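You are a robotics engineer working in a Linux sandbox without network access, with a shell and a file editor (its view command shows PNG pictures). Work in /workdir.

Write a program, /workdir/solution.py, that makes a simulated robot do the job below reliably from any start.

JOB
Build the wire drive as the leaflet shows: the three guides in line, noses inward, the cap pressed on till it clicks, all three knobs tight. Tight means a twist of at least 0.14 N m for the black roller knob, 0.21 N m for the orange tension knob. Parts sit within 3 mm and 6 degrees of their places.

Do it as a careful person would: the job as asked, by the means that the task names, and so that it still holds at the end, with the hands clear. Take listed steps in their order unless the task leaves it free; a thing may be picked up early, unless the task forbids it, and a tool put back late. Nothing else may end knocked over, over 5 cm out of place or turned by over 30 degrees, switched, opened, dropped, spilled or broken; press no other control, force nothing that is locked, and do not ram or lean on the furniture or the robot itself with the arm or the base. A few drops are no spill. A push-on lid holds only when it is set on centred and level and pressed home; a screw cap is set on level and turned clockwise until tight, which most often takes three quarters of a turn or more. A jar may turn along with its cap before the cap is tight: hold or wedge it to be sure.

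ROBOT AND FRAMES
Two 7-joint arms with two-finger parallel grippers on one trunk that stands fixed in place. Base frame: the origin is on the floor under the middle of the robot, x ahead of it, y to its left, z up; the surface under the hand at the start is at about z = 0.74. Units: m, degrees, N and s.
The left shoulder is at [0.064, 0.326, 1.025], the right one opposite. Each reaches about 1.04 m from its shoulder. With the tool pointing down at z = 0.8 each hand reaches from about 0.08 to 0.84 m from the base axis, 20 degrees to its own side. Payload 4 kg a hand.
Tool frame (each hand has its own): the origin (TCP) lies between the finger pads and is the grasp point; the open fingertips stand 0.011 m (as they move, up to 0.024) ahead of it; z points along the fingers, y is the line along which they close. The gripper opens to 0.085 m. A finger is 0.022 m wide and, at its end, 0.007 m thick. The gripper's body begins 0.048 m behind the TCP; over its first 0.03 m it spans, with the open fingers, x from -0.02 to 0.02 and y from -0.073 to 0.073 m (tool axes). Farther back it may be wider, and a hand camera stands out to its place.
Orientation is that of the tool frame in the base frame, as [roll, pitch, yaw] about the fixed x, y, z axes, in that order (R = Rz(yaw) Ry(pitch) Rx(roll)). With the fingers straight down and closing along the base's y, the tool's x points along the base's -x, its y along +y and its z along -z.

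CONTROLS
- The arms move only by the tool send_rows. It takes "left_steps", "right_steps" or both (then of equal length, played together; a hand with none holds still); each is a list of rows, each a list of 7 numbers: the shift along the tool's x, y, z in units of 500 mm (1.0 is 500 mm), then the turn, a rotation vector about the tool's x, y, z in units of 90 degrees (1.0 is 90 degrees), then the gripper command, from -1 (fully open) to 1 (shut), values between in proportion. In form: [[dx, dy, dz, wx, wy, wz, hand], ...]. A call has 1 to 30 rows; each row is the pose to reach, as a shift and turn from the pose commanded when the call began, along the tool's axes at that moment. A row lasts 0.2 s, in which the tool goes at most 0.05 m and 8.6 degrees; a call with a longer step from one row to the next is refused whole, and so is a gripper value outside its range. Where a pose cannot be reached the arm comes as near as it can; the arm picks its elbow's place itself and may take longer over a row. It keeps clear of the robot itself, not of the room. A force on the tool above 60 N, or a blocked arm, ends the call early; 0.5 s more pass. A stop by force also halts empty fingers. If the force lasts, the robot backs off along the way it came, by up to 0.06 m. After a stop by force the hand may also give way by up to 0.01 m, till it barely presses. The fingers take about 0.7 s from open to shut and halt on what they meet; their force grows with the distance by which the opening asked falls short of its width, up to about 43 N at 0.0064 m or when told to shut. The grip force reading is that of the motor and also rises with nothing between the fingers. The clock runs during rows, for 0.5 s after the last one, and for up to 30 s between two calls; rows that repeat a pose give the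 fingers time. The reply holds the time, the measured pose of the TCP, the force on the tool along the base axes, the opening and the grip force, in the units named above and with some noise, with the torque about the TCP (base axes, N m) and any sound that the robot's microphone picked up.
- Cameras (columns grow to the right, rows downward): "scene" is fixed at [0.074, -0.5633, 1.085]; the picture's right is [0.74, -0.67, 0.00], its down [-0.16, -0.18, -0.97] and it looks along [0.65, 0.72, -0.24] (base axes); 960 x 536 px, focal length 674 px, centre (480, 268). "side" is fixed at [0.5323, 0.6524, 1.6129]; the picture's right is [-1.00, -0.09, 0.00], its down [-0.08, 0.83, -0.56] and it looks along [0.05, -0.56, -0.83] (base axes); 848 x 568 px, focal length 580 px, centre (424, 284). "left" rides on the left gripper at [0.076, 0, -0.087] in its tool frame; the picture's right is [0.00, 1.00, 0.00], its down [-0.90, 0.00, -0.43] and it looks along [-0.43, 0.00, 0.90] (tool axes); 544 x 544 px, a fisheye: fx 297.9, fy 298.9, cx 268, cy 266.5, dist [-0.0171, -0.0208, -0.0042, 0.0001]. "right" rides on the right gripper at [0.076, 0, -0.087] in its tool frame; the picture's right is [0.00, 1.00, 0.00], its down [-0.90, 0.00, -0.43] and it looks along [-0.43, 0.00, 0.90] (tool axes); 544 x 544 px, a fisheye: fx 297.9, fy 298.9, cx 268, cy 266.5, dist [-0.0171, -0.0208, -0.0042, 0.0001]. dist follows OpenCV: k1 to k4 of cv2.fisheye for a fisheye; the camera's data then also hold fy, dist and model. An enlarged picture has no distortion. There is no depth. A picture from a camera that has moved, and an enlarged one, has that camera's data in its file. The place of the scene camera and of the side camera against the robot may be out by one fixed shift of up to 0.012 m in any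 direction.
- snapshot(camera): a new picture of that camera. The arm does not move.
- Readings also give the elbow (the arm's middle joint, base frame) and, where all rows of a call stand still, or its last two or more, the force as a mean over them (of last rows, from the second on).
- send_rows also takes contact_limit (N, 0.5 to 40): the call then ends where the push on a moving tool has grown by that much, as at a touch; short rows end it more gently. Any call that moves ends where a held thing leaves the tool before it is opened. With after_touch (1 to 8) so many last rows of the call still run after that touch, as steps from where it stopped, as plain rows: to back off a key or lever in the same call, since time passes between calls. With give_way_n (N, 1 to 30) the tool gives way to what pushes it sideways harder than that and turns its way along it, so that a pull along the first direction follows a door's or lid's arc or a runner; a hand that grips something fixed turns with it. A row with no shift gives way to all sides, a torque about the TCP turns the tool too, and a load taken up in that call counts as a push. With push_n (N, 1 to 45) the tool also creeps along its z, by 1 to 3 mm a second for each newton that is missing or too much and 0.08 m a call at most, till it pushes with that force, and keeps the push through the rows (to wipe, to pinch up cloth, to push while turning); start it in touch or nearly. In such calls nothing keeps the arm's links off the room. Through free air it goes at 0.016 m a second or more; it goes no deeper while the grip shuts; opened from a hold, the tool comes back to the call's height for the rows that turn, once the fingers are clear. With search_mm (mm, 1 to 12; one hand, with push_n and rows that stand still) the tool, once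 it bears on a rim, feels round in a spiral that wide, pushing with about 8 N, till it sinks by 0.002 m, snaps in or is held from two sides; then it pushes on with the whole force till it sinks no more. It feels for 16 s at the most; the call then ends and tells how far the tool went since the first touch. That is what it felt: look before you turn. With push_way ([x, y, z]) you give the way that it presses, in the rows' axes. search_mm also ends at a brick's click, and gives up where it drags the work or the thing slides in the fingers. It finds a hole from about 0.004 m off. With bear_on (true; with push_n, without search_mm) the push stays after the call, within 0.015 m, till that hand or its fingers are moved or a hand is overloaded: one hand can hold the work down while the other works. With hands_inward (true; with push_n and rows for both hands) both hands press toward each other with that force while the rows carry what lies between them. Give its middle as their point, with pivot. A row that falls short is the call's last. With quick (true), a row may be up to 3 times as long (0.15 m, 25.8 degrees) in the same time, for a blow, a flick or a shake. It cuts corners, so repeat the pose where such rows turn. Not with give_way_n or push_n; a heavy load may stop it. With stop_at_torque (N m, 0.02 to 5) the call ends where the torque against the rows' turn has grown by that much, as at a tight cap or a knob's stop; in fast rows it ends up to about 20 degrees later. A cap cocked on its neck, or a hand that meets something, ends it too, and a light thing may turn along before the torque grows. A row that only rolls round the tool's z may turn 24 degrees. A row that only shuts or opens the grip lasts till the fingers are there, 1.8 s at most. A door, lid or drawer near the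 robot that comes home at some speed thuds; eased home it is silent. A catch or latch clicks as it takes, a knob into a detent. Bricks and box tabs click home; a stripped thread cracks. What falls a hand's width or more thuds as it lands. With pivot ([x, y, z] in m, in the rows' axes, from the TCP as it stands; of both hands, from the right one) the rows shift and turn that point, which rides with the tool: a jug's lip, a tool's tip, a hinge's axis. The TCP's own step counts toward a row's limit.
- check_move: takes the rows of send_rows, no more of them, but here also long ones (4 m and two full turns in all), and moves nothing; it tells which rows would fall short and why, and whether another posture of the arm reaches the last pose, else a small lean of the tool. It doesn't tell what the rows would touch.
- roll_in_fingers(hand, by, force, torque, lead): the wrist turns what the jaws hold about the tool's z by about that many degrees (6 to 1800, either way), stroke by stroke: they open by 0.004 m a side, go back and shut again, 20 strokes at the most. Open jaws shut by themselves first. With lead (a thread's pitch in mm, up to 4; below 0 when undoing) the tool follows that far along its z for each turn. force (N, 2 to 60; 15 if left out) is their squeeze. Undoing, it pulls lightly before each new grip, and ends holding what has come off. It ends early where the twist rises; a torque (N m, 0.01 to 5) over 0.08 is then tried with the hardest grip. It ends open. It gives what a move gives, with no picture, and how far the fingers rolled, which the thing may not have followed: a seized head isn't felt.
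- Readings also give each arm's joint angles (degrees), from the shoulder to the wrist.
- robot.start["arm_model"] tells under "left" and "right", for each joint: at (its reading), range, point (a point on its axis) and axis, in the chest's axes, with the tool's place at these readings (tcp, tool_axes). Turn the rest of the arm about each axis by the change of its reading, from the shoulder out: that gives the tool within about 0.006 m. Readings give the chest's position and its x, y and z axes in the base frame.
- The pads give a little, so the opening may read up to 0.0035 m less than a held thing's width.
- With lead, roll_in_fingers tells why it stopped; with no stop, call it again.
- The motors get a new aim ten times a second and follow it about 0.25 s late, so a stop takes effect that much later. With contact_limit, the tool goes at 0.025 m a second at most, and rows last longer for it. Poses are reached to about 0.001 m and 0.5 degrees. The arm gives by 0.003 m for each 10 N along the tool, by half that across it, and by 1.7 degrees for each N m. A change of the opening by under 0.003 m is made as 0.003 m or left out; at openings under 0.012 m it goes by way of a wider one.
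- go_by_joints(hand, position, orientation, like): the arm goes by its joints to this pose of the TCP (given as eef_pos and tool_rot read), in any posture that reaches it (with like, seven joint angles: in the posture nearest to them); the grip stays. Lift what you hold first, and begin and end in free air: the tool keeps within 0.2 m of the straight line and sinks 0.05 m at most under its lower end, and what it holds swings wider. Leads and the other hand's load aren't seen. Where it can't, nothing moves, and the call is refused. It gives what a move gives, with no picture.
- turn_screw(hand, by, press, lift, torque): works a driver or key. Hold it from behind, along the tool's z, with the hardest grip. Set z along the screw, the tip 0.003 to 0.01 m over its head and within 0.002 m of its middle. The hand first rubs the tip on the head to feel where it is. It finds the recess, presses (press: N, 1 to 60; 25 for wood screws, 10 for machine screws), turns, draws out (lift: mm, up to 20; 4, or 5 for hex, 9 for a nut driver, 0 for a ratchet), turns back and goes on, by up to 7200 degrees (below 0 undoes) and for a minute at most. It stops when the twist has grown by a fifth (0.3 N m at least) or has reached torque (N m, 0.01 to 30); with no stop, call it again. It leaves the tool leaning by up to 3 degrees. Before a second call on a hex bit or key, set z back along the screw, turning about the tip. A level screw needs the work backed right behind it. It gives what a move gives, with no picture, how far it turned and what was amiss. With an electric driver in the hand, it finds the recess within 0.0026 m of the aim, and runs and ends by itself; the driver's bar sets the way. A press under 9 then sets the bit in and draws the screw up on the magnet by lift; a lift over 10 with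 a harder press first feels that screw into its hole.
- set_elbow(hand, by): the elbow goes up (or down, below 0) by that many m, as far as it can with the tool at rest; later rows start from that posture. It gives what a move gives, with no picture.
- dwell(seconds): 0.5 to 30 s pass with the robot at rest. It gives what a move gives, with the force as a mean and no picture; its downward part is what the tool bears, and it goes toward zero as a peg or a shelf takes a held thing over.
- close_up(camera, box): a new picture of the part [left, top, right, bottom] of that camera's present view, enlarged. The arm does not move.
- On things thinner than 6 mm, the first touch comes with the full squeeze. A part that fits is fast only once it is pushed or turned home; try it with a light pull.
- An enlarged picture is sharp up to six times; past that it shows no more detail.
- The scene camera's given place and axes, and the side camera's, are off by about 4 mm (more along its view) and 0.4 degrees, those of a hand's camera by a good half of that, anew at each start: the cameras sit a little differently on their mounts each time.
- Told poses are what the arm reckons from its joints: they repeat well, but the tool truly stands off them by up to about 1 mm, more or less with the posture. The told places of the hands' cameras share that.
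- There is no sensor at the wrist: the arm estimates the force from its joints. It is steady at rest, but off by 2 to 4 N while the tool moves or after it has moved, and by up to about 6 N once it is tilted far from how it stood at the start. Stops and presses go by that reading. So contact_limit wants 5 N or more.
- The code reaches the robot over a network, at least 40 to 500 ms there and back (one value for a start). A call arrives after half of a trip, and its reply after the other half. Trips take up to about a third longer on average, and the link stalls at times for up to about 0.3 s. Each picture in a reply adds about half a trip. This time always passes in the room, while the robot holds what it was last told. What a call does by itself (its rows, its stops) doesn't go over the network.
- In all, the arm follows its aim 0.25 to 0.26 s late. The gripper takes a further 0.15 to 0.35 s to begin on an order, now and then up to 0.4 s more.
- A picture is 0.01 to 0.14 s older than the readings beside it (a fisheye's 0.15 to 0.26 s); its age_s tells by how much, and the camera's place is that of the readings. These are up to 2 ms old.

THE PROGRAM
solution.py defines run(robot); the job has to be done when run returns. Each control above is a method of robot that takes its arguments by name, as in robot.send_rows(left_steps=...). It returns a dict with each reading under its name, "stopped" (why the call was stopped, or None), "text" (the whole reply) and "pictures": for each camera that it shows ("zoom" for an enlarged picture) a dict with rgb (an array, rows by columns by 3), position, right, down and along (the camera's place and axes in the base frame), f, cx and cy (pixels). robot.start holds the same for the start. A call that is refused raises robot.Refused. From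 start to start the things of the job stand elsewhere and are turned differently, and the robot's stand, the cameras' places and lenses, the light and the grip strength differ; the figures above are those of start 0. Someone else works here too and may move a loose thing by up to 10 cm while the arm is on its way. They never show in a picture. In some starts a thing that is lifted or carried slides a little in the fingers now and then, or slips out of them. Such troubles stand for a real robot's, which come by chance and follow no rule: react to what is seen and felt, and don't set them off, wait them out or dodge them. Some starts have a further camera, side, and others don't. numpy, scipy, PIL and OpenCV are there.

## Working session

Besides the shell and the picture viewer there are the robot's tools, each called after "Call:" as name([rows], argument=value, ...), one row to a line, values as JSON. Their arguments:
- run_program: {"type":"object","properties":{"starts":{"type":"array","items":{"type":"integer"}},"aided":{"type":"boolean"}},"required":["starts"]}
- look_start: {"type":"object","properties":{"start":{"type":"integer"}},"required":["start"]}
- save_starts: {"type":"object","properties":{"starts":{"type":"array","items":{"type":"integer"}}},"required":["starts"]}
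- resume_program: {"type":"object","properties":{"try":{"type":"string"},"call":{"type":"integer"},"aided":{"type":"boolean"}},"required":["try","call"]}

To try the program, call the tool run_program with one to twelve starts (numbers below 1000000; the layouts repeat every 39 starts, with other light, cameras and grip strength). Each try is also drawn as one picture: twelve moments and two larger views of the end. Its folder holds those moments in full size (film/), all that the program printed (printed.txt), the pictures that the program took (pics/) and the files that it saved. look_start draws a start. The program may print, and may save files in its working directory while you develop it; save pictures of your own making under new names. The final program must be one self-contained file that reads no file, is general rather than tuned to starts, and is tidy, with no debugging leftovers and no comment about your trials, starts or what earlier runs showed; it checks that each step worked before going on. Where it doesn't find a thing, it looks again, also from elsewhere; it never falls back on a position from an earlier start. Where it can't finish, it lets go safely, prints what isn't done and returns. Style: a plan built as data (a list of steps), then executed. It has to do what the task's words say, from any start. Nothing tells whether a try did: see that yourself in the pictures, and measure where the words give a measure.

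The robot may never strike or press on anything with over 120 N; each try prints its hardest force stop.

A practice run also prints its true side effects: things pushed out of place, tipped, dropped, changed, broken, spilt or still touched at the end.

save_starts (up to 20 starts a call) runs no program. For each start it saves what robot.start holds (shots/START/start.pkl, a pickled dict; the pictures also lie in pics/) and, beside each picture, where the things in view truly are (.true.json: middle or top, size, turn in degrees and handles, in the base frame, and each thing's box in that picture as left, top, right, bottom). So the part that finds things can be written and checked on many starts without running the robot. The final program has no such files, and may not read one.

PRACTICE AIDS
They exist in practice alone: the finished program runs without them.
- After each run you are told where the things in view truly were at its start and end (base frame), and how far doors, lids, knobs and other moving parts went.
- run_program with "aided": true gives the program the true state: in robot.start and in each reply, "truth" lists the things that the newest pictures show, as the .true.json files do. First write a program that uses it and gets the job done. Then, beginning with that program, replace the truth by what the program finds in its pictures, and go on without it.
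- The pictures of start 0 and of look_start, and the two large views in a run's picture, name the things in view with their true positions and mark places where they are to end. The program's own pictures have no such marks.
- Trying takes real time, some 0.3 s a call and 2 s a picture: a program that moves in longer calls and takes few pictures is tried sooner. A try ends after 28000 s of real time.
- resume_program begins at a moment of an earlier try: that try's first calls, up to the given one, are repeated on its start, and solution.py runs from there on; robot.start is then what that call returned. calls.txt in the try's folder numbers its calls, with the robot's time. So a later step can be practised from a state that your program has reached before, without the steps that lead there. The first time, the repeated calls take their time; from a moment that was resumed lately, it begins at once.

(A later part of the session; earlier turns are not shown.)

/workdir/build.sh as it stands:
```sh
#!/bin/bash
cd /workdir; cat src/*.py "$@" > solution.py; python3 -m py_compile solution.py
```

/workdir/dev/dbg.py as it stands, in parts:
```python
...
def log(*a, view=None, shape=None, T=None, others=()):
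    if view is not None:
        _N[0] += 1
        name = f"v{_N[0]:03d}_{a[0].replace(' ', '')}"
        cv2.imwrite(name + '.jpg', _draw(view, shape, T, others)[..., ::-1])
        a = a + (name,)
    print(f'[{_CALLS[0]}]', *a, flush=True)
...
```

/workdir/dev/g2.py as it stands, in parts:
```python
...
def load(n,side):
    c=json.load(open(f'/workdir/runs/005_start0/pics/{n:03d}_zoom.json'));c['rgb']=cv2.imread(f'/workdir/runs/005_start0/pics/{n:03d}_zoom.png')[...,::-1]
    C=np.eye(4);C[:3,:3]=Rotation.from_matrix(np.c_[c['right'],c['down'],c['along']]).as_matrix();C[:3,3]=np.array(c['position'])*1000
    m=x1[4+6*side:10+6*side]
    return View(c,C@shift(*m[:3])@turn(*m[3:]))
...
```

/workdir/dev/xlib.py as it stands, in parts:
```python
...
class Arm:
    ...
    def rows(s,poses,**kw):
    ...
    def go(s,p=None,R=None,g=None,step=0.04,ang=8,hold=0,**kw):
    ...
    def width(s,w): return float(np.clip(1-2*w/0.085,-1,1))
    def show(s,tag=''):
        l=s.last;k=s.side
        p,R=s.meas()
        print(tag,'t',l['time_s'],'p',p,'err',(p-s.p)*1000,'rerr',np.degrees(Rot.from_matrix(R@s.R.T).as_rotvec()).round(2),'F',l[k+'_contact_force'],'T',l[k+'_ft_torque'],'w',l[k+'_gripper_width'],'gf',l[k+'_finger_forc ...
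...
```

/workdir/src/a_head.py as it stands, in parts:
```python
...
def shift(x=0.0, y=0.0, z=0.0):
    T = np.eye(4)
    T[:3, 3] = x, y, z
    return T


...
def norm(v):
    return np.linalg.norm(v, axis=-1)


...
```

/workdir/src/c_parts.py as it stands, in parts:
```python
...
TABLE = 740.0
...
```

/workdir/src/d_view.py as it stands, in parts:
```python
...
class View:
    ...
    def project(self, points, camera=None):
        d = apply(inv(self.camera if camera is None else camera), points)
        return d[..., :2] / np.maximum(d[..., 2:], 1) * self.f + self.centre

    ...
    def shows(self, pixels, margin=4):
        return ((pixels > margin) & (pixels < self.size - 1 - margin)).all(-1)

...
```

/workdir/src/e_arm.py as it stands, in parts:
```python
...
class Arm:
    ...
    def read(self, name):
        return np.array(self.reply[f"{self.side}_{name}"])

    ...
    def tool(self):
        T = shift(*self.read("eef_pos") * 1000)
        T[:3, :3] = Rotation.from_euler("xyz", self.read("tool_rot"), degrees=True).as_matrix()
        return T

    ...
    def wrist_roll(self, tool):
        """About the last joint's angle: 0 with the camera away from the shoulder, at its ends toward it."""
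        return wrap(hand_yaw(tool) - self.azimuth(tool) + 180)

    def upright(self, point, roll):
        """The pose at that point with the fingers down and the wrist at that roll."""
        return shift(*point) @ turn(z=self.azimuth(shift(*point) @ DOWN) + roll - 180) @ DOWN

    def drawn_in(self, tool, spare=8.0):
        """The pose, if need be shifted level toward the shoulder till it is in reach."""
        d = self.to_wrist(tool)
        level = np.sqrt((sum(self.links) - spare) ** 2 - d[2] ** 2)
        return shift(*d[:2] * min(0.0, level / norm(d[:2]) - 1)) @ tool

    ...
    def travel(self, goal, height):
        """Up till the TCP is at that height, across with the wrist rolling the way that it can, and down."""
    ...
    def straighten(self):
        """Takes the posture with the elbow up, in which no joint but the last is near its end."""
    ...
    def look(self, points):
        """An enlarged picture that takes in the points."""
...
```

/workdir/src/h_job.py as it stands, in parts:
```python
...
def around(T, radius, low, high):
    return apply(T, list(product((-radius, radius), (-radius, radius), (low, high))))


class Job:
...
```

View /tmp/a.png

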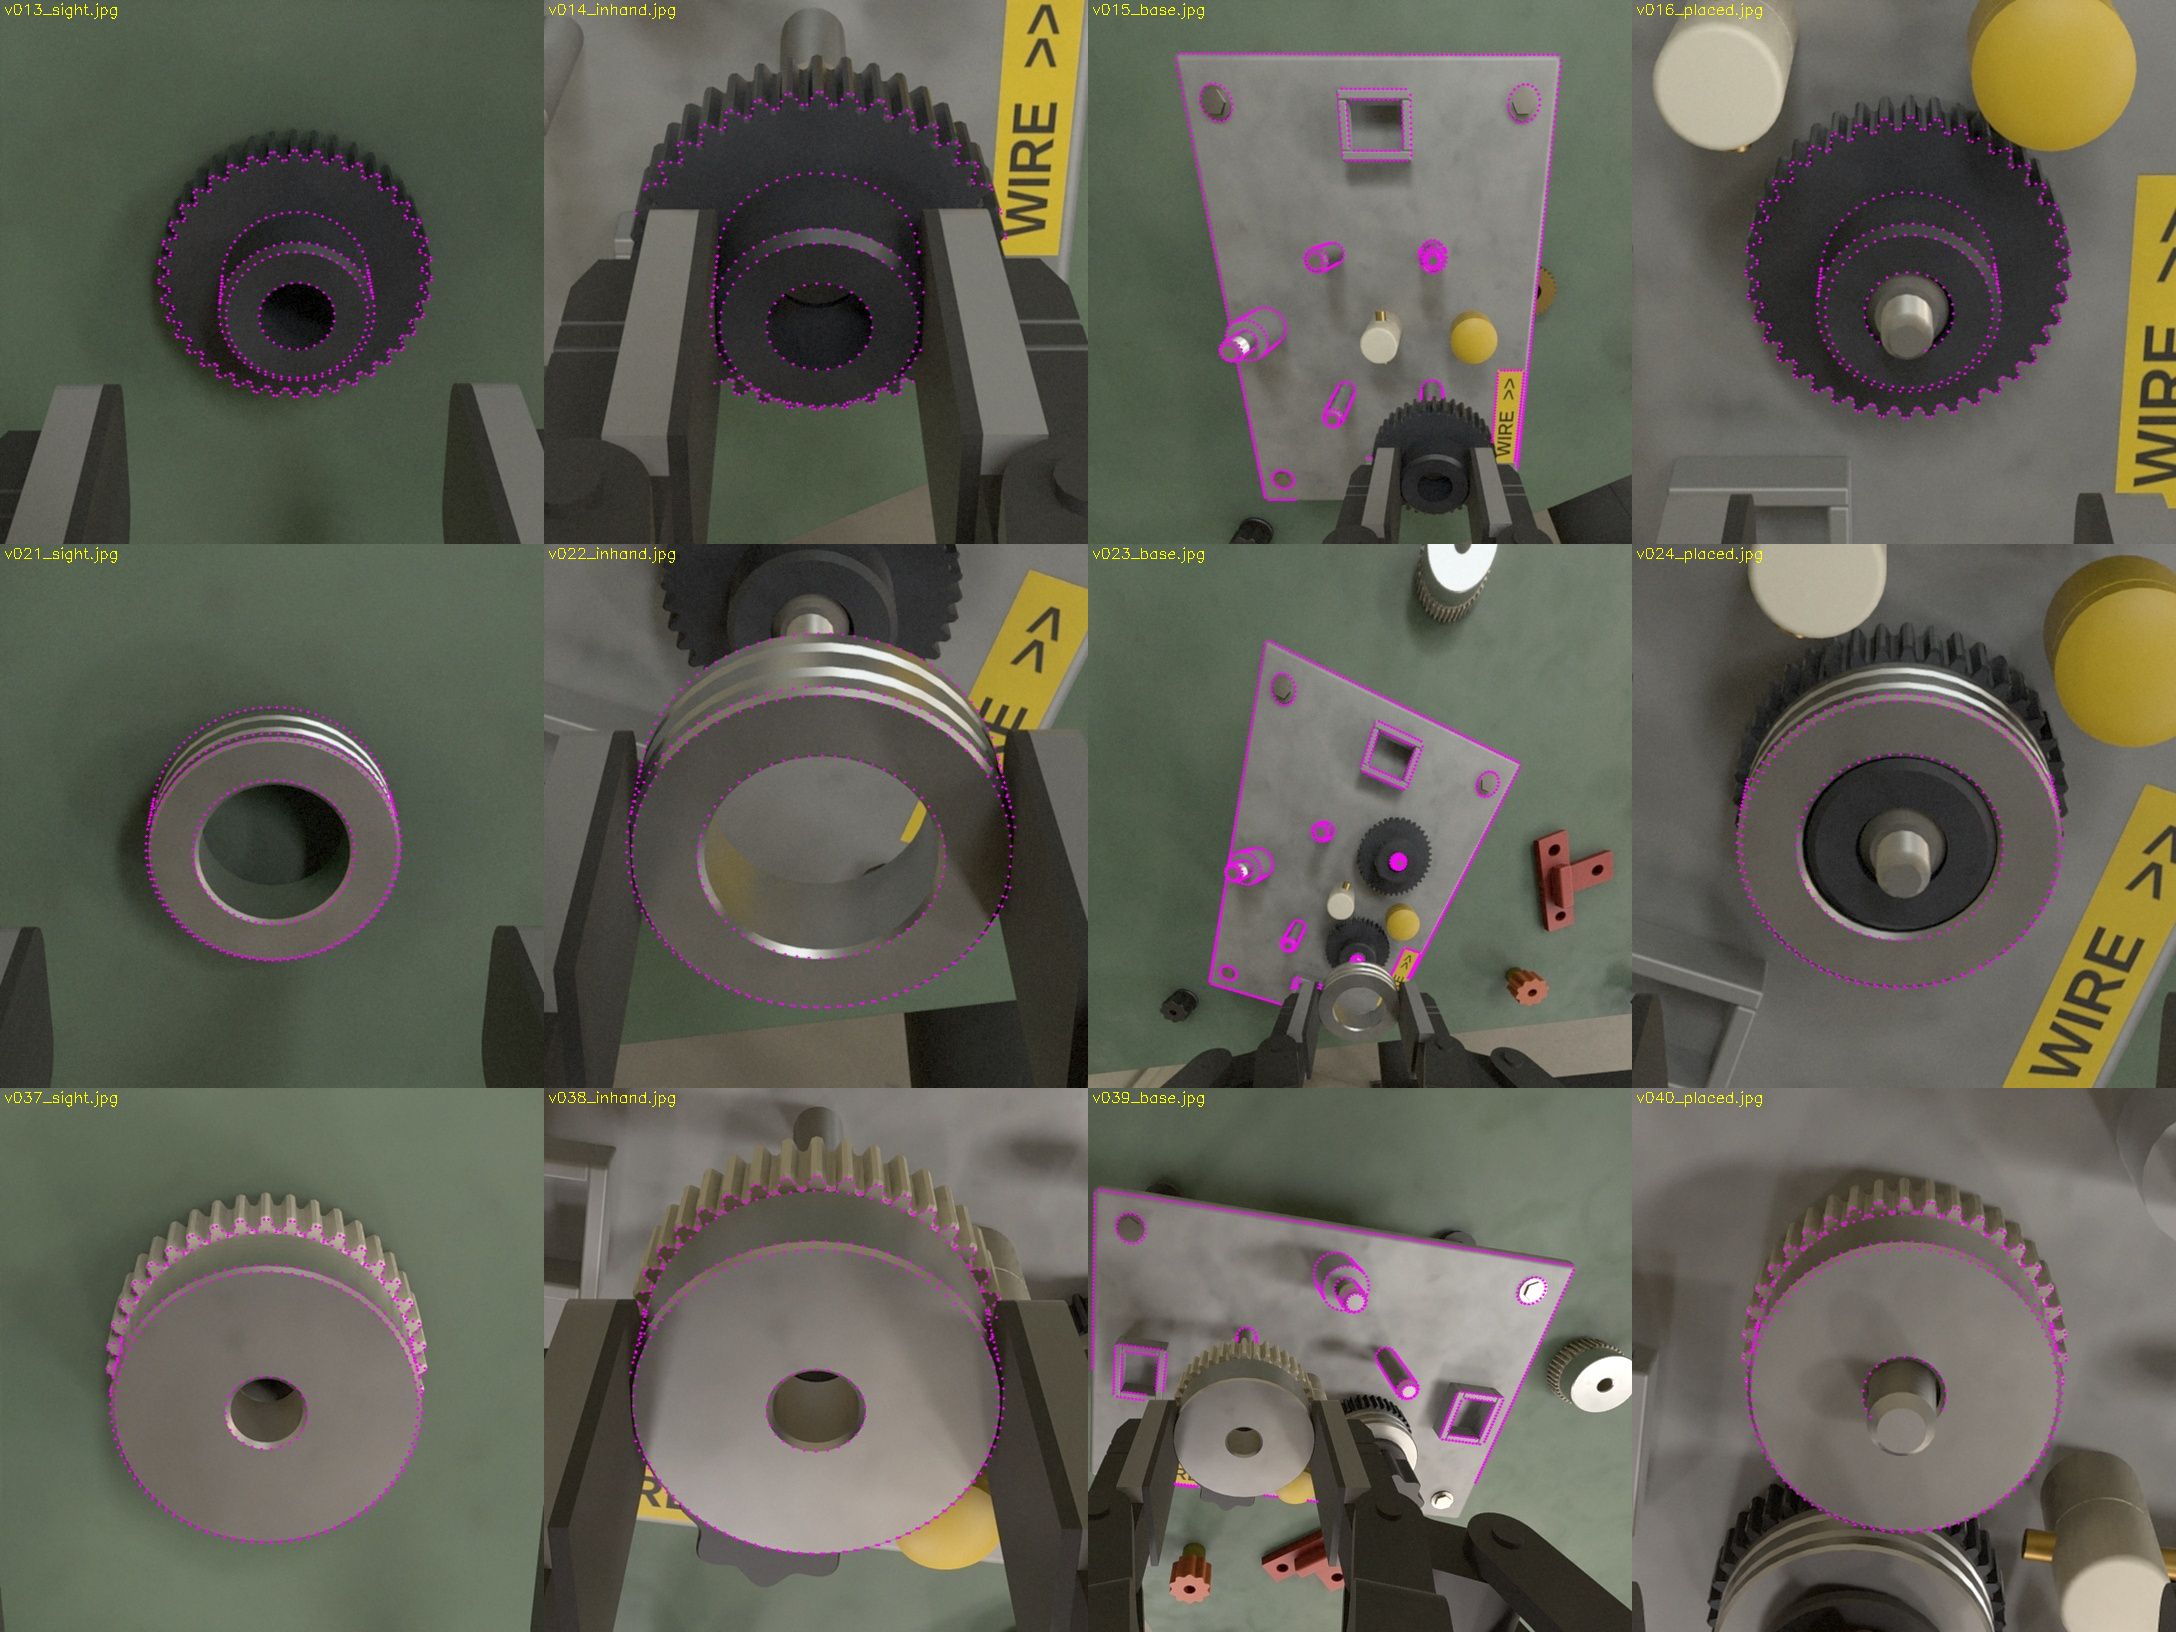

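```bash
cd /workdir && cat > dev/x5.py <<'EOF'

def run(robot):
    print({k:v for k,v in robot.start.items() if k not in ('pictures','truth','text')})
    a=Arm(robot,'left');a.g=1
    a.show('start')
    a.go(hold=5);a.show('held')
    Rz=lambda d:Rot.from_euler('z',d,degrees=True).as_matrix()
    p0=a.p.copy();R0=a.R.copy()
    j7=a.last['left_joint angles'][6]
    def spin(deg,g,**kw):
        n=int(np.ceil(abs(deg)/kw.pop('ang',8)));R=a.R.copy();p=a.p.copy();dz=kw.pop('dz',0)
        return a.rows([(p+[0,0,dz*i/n],Rz(deg*i/n)@R,g) for i in range(1,n+1)],**kw)
    total=0
    for k in range(22):
        r=spin(-120,1,stop_at_torque=0.1,dz=-0.0004)
        a.show(f'stroke {k}');print('   ',r.get('heard'))
        if r['stopped']:
            print(r['text'])
            break
        a.go(g=a.width(0.035),hold=1)
        z=a.p[2]
        spin(135,a.g,ang=20);
        a.go(p=[p0[0],p0[1],z],R=R0,g=a.g)
        a.go(g=1,hold=2);a.show('  regrip')
    a.go(hold=4);a.show('rest')
    for k in range(16):
        r=spin(-4,1,ang=2);a.go(hold=3);a.show(f'more {k}');print('   ',r.get('heard'),a.last.get('heard'))
    a.go(g=a.width(0.035),hold=3);a.show('open')
EOF
cat dev/xlib.py dev/x5.py > solution.py
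```

```text
(no output)
```

Call:
resume_program(try="009_start3", call=229, aided=true)

```text
start 3: the program ran to its end; ended at 366 s after 41 calls; force stops 0; side effects: none; picture: runs/010_start3/film.png
truly, at the start (base frame, m): wire drive base middle [0.526, 0.08, 0.798], turned -28.0 degrees; brass pinion middle [0.712, 0.167, 0.745], turned 113.0 degrees; white centre guide middle [0.708, 0.311, 0.755], turned -71.0 degrees; black drive gear middle [0.529, 0.552, 0.751], turned 27.0 degrees; grooved feed roller middle [0.626, 0.308, 0.746], turned -117.0 degrees; geared pressure roller middle [0.687, -0.011, 0.751], turned -48.0 degrees; black drive gear middle [0.561, 0.237, 0.751], turned 93.0 degrees; grooved feed roller middle [0.692, 0.433, 0.746], turned -12.0 degrees; geared pressure roller middle [0.522, -0.337, 0.751], turned 176.0 degrees; blue inlet guide middle [0.363, -0.203, 0.756], turned 98.0 degrees; brass outlet guide middle [0.544, -0.199, 0.756], turned -123.0 degrees; red pressure bridge middle [0.494, -0.115, 0.75], turned -166.0 degrees; yellow shaft cap middle [0.719, 0.101, 0.748], turned 173.0 degrees; black roller knob middle [0.478, 0.428, 0.751], turned 21.0 degrees; black roller knob middle [0.42, 0.268, 0.751], turned 28.0 degrees; orange tension knob middle [0.401, -0.075, 0.757], turned 67.0 degrees
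truly, at the end (base frame, m): wire drive base middle [0.526, 0.08, 0.798], turned -28.0 degrees; brass pinion middle [0.491, 0.007, 0.745], turned 68.0 degrees; white centre guide middle [0.525, 0.078, 0.833], turned 152.0 degrees; black drive gear middle [0.542, 0.046, 0.829], turned -28.0 degrees; grooved feed roller middle [0.489, 0.075, 0.834], turned -128.0 degrees; geared pressure roller middle [0.687, -0.011, 0.751], turned -48.0 degrees; black drive gear middle [0.489, 0.074, 0.829], turned 79.0 degrees; grooved feed roller middle [0.542, 0.046, 0.834], turned -48.0 degrees; geared pressure roller middle [0.522, -0.337, 0.751], turned 176.0 degrees; blue inlet guide middle [0.363, -0.203, 0.756], turned 98.0 degrees; brass outlet guide middle [0.544, -0.199, 0.756], turned -123.0 degrees; red pressure bridge middle [0.494, -0.115, 0.75], turned -166.0 degrees; yellow shaft cap middle [0.508, 0.046, 0.836], turned 164.0 degrees; black roller knob middle [0.489, 0.074, 0.858], turned 123.0 degrees; black roller knob middle [0.42, 0.268, 0.751], turned 28.0 degrees; orange tension knob middle [0.401, -0.075, 0.757], turned 67.0 degrees
8 gf 20.4 q [67.2, 49.8, 67.1, 91.2, -47.6, 72.1, 99.5]
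    None None
more 5 t 339.1 p [0.4887 0.0746 0.88  ] err [ 0.6  0.  -0.3] rerr [0.11 0.09 0.2 ] F [-1.1, -0.1, 0.6] T [0.02, -0.2, 0.02] w 0.0258 gf 21.0 q [66.8, 49.2, 66.0, 91.2, -46.7, 71.4, 103.0]
    None None
more 6 t 341.6 p [0.4887 0.0746 0.88  ] err [ 0.6  0.  -0.3] rerr [0.11 0.08 0.3 ] F [-0.2, -1.1, 1.7] T [0.11, 0.03, -0.06] w 0.0258 gf 20.8 q [66.4, 48.7, 64.9, 91.1, -45.9, 70.8, 106.3]
    None None
more 7 t 344.1 p [0.4888 0.0746 0.88  ] err [ 0.7  0.  -0.3] rerr [0.12 0.07 0.2 ] F [3.0, -2.0, 0.1] T [0.07, 0.08, -0.03] w 0.0258 gf 20.8 q [66.0, 48.1, 63.7, 91.2, -45.0, 70.1, 109.8]
    None None
more 8 t 346.6 p [0.4889 0.0746 0.88  ] err [ 0.8  0.  -0.3] rerr [0.03 0.1  0.1 ] F [3.5, -2.6, 1.0] T [0.15, 0.18, -0.03] w 0.0255 gf 20.6 q [65.9, 48.0, 63.5, 91.2, -44.9, 70.0, 113.8]
    None None
more 9 t 349.1 p [0.4889 0.0745 0.88  ] err [ 0.8 -0.1 -0.3] rerr [0.17 0.15 0.4 ] F [2.7, -2.3, 0.5] T [0.08, 0.0, 0.03] w 0.0255 gf 20.7 q [65.5, 47.5, 62.5, 91.1, -44.1, 69.5, 116.9]
    None None
more 10 t 351.6 p [0.489  0.0745 0.88  ] err [ 0.9 -0.1 -0.3] rerr [0.27 0.1  0.3 ] F [2.4, -1.3, 0.7] T [0.02, 0.0, 0.05] w 0.0255 gf 21.0 q [65.1, 47.0, 61.3, 91.0, -43.1, 68.9, 120.2]
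    None None
more 11 t 354.1 p [0.489  0.0745 0.8799] err [ 0.9 -0.1 -0.4] rerr [ 0.08 -0.27  0.4 ] F [1.9, -1.3, 3.8] T [-0.05, -0.11, -0.03] w 0.0255 gf 20.9 q [64.8, 46.3, 60.3, 91.4, -42.4, 67.8, 123.5]
    None None
more 12 t 356.6 p [0.489  0.0744 0.8799] err [ 0.9 -0.2 -0.4] rerr [ 0.2  -0.25  0.5 ] F [1.6, -3.7, 1.9] T [0.39, -0.16, 0.01] w 0.0255 gf 21.0 q [64.9, 46.3, 60.3, 91.4, -42.3, 67.7, 127.3]
    None None
more 13 t 359.1 p [0.489  0.0743 0.8799] err [ 0.9 -0.3 -0.4] rerr [ 0.26 -0.32  0.3 ] F [0.5, -4.6, -1.9] T [0.54, -0.26, 0.01] w 0.0255 gf 21.0 q [64.5, 45.8, 59.1, 91.3, -41.3, 67.1, 130.7]
    None None
more 14 t 361.6 p [0.4891 0.0743 0.8798] err [ 1.  -0.3 -0.5] rerr [ 0.08 -0.21 -0.  ] F [1.9, -0.7, -0.3] T [0.02, 0.04, 0.06] w 0.0255 gf 21.3 q [63.8, 45.2, 57.7, 91.3, -40.5, 66.5, 134.4]
    None None
more 15 t 364.1 p [0.4891 0.0741 0.8798] err [ 1.  -0.5 -0.5] rerr [ 0.28 -0.28  0.4 ] F [2.5, -2.4, 0.5] T [0.36, -0.02, 0.08] w 0.0255 gf 21.4 q [63.5, 44.8, 56.7, 91.3, -39.6, 66.0, 137.2]
    None None
open t 366.0 p [0.4883 0.0748 0.8799] err [ 0.2  0.2 -0.4] rerr [-0.14  0.    0.4 ] F [-0.9, -1.8, 1.0] T [0.4, -0.11, 0.07] w 0.035 gf 0.1 q [63.1, 44.6, 56.5, 91.4, -39.8, 66.1, 137.6]
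```

```bash
cd /workdir && cut -c1-900 runs/010_start3/printed.txt | head -30
```

```text
{'stopped': "stopped in row 6 (left hand): the force on the tool changed by as much as was asked; the commanded pose now lies on the row's line, as far along as the tool got", 'time_s': 308.3, 'left_eef_pos': [0.4878, 0.0744, 0.8808], 'left_tool_rot': [-180.0, -0.1, -50.1], 'left_contact_force': [-0.9, -0.7, 2.0], 'left_ft_torque': [0.17, -0.16, 0.12], 'left_gripper_width': 0.0258, 'left_finger_force': 21.0, 'left_joint angles': [38.2, 34.9, 11.9, 90.5, -8.2, 55.4, 26.4], 'left_elbow': [0.2531, 0.185, 1.3689], 'right_eef_pos': [0.3301, -0.4955, 0.9802], 'right_tool_rot': [180.0, 0.0, 88.6], 'right_contact_force': [-0.5, -0.5, 0.0], 'right_ft_torque': [0.03, -0.07, 0.1], 'right_gripper_width': 0.0851, 'right_finger_force': 0.0, 'right_joint angles': [-22.8, 5.6, 9.8, 113.8, -1.1, 60.7, 121.7], 'right_elbow': [0.097, -0.3511, 1.4431], "left joints allow a turn about the tool's z of": [200.
start t 308.3 p [0.4878 0.0744 0.8808] err [0. 0. 0.] rerr [0. 0. 0.] F [-0.9, -0.7, 2.0] T [0.17, -0.16, 0.12] w 0.0258 gf 21.0 q [38.2, 34.9, 11.9, 90.5, -8.2, 55.4, 26.4]
held t 310.2 p [0.4878 0.0744 0.8808] err [0. 0. 0.] rerr [0. 0. 0.] F [-0.8, -0.9, 1.4] T [0.18, -0.16, 0.12] w 0.0258 gf 20.9 q [38.2, 34.9, 11.9, 90.5, -8.2, 55.4, 26.4]
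stroke 0 t 313.8 p [0.4895 0.0739 0.8805] err [ 1.7 -0.5  0.1] rerr [-0.16 -0.23 -0.3 ] F [2.8, -2.1, -1.6] T [-0.08, -0.21, 0.03] w 0.0258 gf 21.2 q [17.9, 36.9, -20.6, 89.4, 14.7, 56.1, 127.5]
    None
  regrip t 320.9 p [0.4878 0.0744 0.8804] err [ 0.  0. -0.] rerr [ 0.09  0.2  -0.1 ] F [-2.0, -3.4, 2.1] T [0.36, -0.03, -0.07] w 0.0258 gf 20.6 q [69.5, 54.3, 75.1, 91.5, -53.6, 77.3, 63.1]
STOP stopped in row 4 (left hand): the torque grew by the amount asked; the commanded pose is now the measured one
stroke 1 t 322.3 p [0.4881 0.0746 0.8803] err [0. 0. 0.] rerr [0. 0. 0.] F [-1.4, 0.8, 1.5] T [-0.1, -0.24, -0.02] w 0.0258 gf 21.1 q [68.5, 52.1, 71.4, 91.4, -50.8, 74.6, 82.3]
    None
time_s: 322.3
left_eef_pos: [0.4881, 0.0746, 0.8803]
left_tool_rot: [179.9, 0.1, -71.4]
left_contact_force: [-1.4, 0.8, 1.5]
left_ft_torque: [-0.1, -0.24, -0.02]
left_gripper_width: 0.0258
left_finger_force: 21.1
left_joint angles: [68.5, 52.1, 71.4, 91.4, -50.8, 74.6, 82.3]
left_elbow: [0.1919, 0.021, 1.279]
right_eef_pos: [0.3301, -0.4955, 0.9801]
right_tool_rot: [180.0, 0.0, 88.6]
right_contact_force: [-0.5, -0.6, -0.4]
right_ft_torque: [0.11, -0.08, 0.11]
right_gripper_width: 0.0851
right_finger_force: 0.1
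right_joint angles: [-22.8, 5.6, 9.8, 113.8, -1.1, 60.7, 121.7]
right_elbow: [0.097, -0.3511, 1.4431]
left joints allow a turn about the tool's z of: [180.0, -270.0]
chest position: [0.0001, -0.0, 1.0249]
chest axes: [[1.0, 0.0, 0.0], [0.0, 1.0, 0.0], [0.0, 0.0, 1.0]]
stopped in row 4 (left hand): the torque grew by the amount asked; the commanded pose is now the measured one
```

```bash
cd /workdir && cat > dev/x6.py <<'EOF'

def run(robot):
    print(robot.start['text'][-700:])
    a=Arm(robot,'left');a.g=a.width(0.0388)
    Rz=lambda d:Rot.from_euler('z',d,degrees=True).as_matrix()
    def tq(n=5):
        t=[]
        for i in range(n):
            r=robot.dwell(seconds=0.5);t.append(r['left_ft_torque'][2])
            if r.get('heard'):print('HEARD',r['heard'])
        return np.array(t)
    def knob():
        r=robot.snapshot(camera='left')
        return [(t['centre'],t['yaw']) for t in r['truth'] if 'knob' in t['name'] and t['centre'][2]>0.8]
    print('open',tq(),knob())
    a.go(g=1,hold=3);a.show('grip');print(tq(),knob())
    for k in range(16):
        r=a.go(R=Rz(-4)@a.R,ang=2,hold=1);print(k,'yaw',r['left_tool_rot'][2],'w',r['left_gripper_width'],r['left_finger_force'],r.get('heard'),tq(4),knob() if k%2 else '')
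    a.go(g=a.width(0.035),hold=3);a.show('open');print(tq(),knob())
EOF
cat dev/xlib.py dev/x6.py > solution.py
```

```text
(no output)
```

Call:
resume_program(try="009_start3", call=232, aided=true)

```text
start 3: the program ran to its end; ended at 605 s after 108 calls; force stops 0; side effects: none; picture: runs/011_start3/film.png
truly, at the start (base frame, m): wire drive base middle [0.526, 0.08, 0.798], turned -28.0 degrees; brass pinion middle [0.712, 0.167, 0.745], turned 113.0 degrees; white centre guide middle [0.708, 0.311, 0.755], turned -71.0 degrees; black drive gear middle [0.529, 0.552, 0.751], turned 27.0 degrees; grooved feed roller middle [0.626, 0.308, 0.746], turned -117.0 degrees; geared pressure roller middle [0.687, -0.011, 0.751], turned -48.0 degrees; black drive gear middle [0.561, 0.237, 0.751], turned 93.0 degrees; grooved feed roller middle [0.692, 0.433, 0.746], turned -12.0 degrees; geared pressure roller middle [0.522, -0.337, 0.751], turned 176.0 degrees; blue inlet guide middle [0.363, -0.203, 0.756], turned 98.0 degrees; brass outlet guide middle [0.544, -0.199, 0.756], turned -123.0 degrees; red pressure bridge middle [0.494, -0.115, 0.75], turned -166.0 degrees; yellow shaft cap middle [0.719, 0.101, 0.748], turned 173.0 degrees; black roller knob middle [0.478, 0.428, 0.751], turned 21.0 degrees; black roller knob middle [0.42, 0.268, 0.751], turned 28.0 degrees; orange tension knob middle [0.401, -0.075, 0.757], turned 67.0 degrees
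truly, at the end (base frame, m): wire drive base middle [0.526, 0.08, 0.798], turned -28.0 degrees; brass pinion middle [0.491, 0.007, 0.745], turned 68.0 degrees; white centre guide middle [0.525, 0.078, 0.833], turned 152.0 degrees; black drive gear middle [0.542, 0.046, 0.829], turned -28.0 degrees; grooved feed roller middle [0.489, 0.075, 0.834], turned -128.0 degrees; geared pressure roller middle [0.687, -0.011, 0.751], turned -48.0 degrees; black drive gear middle [0.489, 0.074, 0.829], turned 79.0 degrees; grooved feed roller middle [0.542, 0.046, 0.834], turned -49.0 degrees; geared pressure roller middle [0.522, -0.337, 0.751], turned 176.0 degrees; blue inlet guide middle [0.363, -0.203, 0.756], turned 98.0 degrees; brass outlet guide middle [0.544, -0.199, 0.756], turned -123.0 degrees; red pressure bridge middle [0.494, -0.115, 0.75], turned -166.0 degrees; yellow shaft cap middle [0.508, 0.046, 0.836], turned 164.0 degrees; black roller knob middle [0.489, 0.074, 0.852], turned -29.0 degrees; black roller knob middle [0.42, 0.268, 0.751], turned 28.0 degrees; orange tension knob middle [0.401, -0.075, 0.757], turned 67.0 degrees
-0.07, -0.01]
left_gripper_width: 0.0388
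left_finger_force: 0.1
left_joint angles: [7.7, 41.7, -40.0, 89.1, 30.3, 60.3, 107.3]
left_elbow: [0.3351, 0.2999, 1.3419]
right_eef_pos: [0.3302, -0.4954, 0.9803]
right_tool_rot: [180.0, 0.0, 88.6]
right_contact_force: [0.5, -0.2, 0.3]
right_mean force: [0.5, -0.22, 0.27]
right_ft_torque: [0.0, 0.03, 0.17]
right_gripper_width: 0.0851
right_finger_force: 0.1
right_joint angles: [-22.8, 5.6, 9.8, 113.8, -1.1, 60.7, 121.7]
right_elbow: [0.0971, -0.3511, 1.443]
chest position: [0.0001, -0.0, 1.0249]
chest axes: [[1.0, 0.0, 0.0], [0.0, 1.0, 0.0], [0.0, 0.0, 1.0]]
fingers rolled: 502.0
strokes: 5
stopped: the twist at the wrist rose to the torque asked for
open [-0.01 -0.02 -0.01 -0.02 -0.01] [([0.489, 0.074, 0.852], -28.0)]
grip t 493.2 p [0.4881 0.0734 0.8783] err [0. 0. 0.] rerr [-0.  -0.   0.1] F [-0.3, -0.1, 0.8] T [0.02, -0.05, -0.02] w 0.0251 gf 20.6 q [7.7, 41.7, -40.0, 89.1, 30.3, 60.3, 107.3]
[-0.02 -0.02 -0.01 -0.02 -0.01] [([0.489, 0.074, 0.852], -28.0)]
0 yaw -166.5 w 0.0255 21.0 None [0.22 0.2  0.1  0.06] 
1 yaw -170.4 w 0.0258 20.5 None [0.29 0.3  0.29 0.29] [([0.489, 0.074, 0.852], -29.0)]
2 yaw -174.6 w 0.0258 20.4 None [0.24 0.24 0.23 0.22] 
3 yaw -178.7 w 0.0258 20.8 None [0.09 0.1  0.09 0.07] [([0.489, 0.074, 0.852], -29.0)]
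4 yaw 177.1 w 0.0258 20.9 None [0.11 0.1  0.11 0.1 ] 
5 yaw 172.9 w 0.0258 20.5 None [0.02 0.   0.01 0.01] [([0.489, 0.074, 0.852], -29.0)]
6 yaw 169.1 w 0.0255 20.6 None [0.04 0.04 0.03 0.03] 
7 yaw 165.3 w 0.0251 21.1 None [0.19 0.15 0.14 0.12] [([0.489, 0.074, 0.852], -29.0)]
8 yaw 161.4 w 0.0255 21.3 None [0.15 0.12 0.09 0.07] 
9 yaw 157.4 w 0.0258 20.4 None [0.26 0.24 0.26 0.25] [([0.489, 0.074, 0.852], -29.0)]
10 yaw 153.2 w 0.0258 21.2 None [0.15 0.13 0.13 0.14] 
11 yaw 149.4 w 0.0258 20.9 None [0.09 0.09 0.09 0.09] [([0.489, 0.074, 0.852], -29.0)]
12 yaw 145.3 w 0.0258 20.7 None [0.07 0.07 0.06 0.06] 
13 yaw 141.2 w 0.0255 20.7 None [ 0.07  0.02 -0.03 -0.02] [([0.489, 0.074, 0.852], -29.0)]
14 yaw 137.2 w 0.0251 20.5 None [0.11 0.08 0.1  0.08] 
15 yaw 133.6 w 0.0255 20.9 None [0.26 0.21 0.12 0.12] [([0.489, 0.074, 0.852], -29.0)]
open t 598.5 p [0.4884 0.0737 0.8784] err [0.3 0.3 0.1] rerr [ 0.14 -0.15  0.  ] F [0.8, -1.4, 0.6] T [0.24, 0.08, -0.03] w 0.035 gf 0.1 q [0.1, 47.4, -55.6, 89.5, 42.6, 65.3, 161.9]
[-0.04 -0.01 -0.02 -0.02 -0.02] [([0.489, 0.074, 0.852], -29.0)]
```

```bash
cd /workdir && grep -ho "w 0\.0[0-9]* gf [0-9.]*" runs/00[2-8]*/printed.txt | sort | uniq -c | sort -k5 -n | tail; python3 - <<'EOF'
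import pickle
for s in range(6):
    d=pickle.load(open(f'/workdir/shots/{s}/start.pkl','rb'))
    print(s,[k for k in d.keys()] if s==0 else '', d['left_finger_force'], list(d['pictures']))
print(d['text'][:3000])
print(pickle.load(open('/workdir/truth0.pkl','rb'))[0][:2] if True else '')
EOF
```

```text
     16 w 0.0851 gf 0.0
      2 w 0.0348 gf 0.1
     14 w 0.0851 gf 0.1
      2 w 0.0851 gf 0.2
      2 w 0.0 gf 34.7
      1 w 0.0 gf 34.8
      1 w 0.0 gf 35.0
      1 w 0.0 gf 35.2
0 ['stopped', 'text', 'time_s', 'left_eef_pos', 'left_tool_rot', 'left_contact_force', 'left_ft_torque', 'left_gripper_width', 'left_finger_force', 'left_joint angles', 'left_elbow', 'right_eef_pos', 'right_tool_rot', 'right_contact_force', 'right_ft_torque', 'right_gripper_width', 'right_finger_force', 'right_joint angles', 'right_elbow', 'chest position', 'chest axes', 'pictures', 'arm_model'] 0.1 ['scene', 'right', 'left', 'side']
1  0.0 ['scene', 'right', 'left', 'side']
2  0.0 ['scene', 'right', 'left', 'side']
3  0.2 ['scene', 'right', 'left', 'side']
4  0.0 ['scene', 'right', 'left', 'side']
5  0.1 ['scene', 'right', 'left', 'side']
time_s: 0.0
left_eef_pos: [0.469, 0.4164, 1.0822]
left_tool_rot: [-180.0, 0.1, -180.0]
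left_contact_force: [0.0, 0.0, 0.0]
left_ft_torque: [0.0, 0.0, 0.0]
left_gripper_width: 0.0853
left_finger_force: 0.1
left_joint angles: [20.5, 17.0, 45.1, 84.0, -12.1, 83.9, -155.4]
left_elbow: [0.182, 0.2919, 1.426]
right_eef_pos: [0.376, -0.0064, 1.123]
right_tool_rot: [180.0, 0.0, -180.0]
right_contact_force: [0.0, 0.0, 0.0]
right_ft_torque: [0.0, 0.0, 0.0]
right_gripper_width: 0.0853
right_finger_force: 0.1
right_joint angles: [45.1, 19.2, -0.7, 69.0, 0.2, 91.8, 134.3]
right_elbow: [0.161, -0.2361, 1.4221]
chest position: [-0.0001, -0.0001, 1.0249]
chest axes: [[1.0, 0.0, 0.0], [0.0, 1.0, 0.0], [0.0, 0.0, 1.0]]
[{'name': 'wire drive base', 'centre': [0.666, -0.014, 0.798], 'size': [0.19, 0.135, 0.117], 'yaw': -94.0, 'tilt': 0, 'foot_top_z': [0.74, 0.857], 'box': [247, 286, 374, 401]}, {'name': 'brass pinion', 'centre': [0.51, 0.032, 0.745], 'size': [0.027, 0.027, 0.01], 'yaw': -146.0, 'tilt': 0, 'foot_top_z': [0.74, 0.75], 'box': [337, 223, 360, 246]}]
```

```bash
cd /workdir && cat > dev/c1.py <<'EOF'

def _run(robot):
    job = Job(robot)
    for arm in job.arms:
        arm.straighten()
    for arm in job.arms:
        arm.travel(arm.upright([330, arm.shoulder[1] * 1.5, 1000], np.clip(arm.wrist_roll(arm.tool), -120, 120)), 1000)
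    truth = {tuple(t['centre']): t for t in robot.start['truth']}
    out = []
    for arm, spots in zip(job.arms, ([(430, 460), (720, 460), (700, 190), (430, 190)], [(430, -320), (720, -320), (680, -50), (430, -50)])):
        for x, y in spots:
            arm.travel(arm.drawn_in(arm.upright([x, y, 1000], 0), 15), 1000)
            log(arm.side, arm.tool[:3, 3], arm.read('joint angles'))
            eye = (arm.tool @ arm.mount)[:3, 3]
            v = arm.look(around(shift(*eye[:2], TABLE), 250, 0, 1))
            zs = []
            for t in truth.values():
                P = np.array(t['centre']) * 1000
                if v.shows(v.project(P), 25) and not t.get('done', 0) > 1 and norm(P[:2] - eye[:2]) < 270:
                    t['done'] = t.get('done', 0) + 1
                    z = arm.look(around(shift(*P), 90 if 'base' in t['name'] else 36, -20, 20))
                    zs.append((t, dict(rgb=z.rgb, f=z.f, cx=z.centre[0], cy=z.centre[1]), z.camera, z.tool))
            out.append((arm.side, dict(rgb=v.rgb, f=v.f, cx=v.centre[0], cy=v.centre[1]), v.camera, v.tool, zs))
        arm.travel(arm.upright([330, arm.shoulder[1] * 1.5, 1000], 0), 1000)
    pickle.dump((list(truth.values()), out), open('survey.pkl', 'wb'))
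EOF
./build.sh dev/dbg.py dev/c1.py
```

```text
(no output)
```

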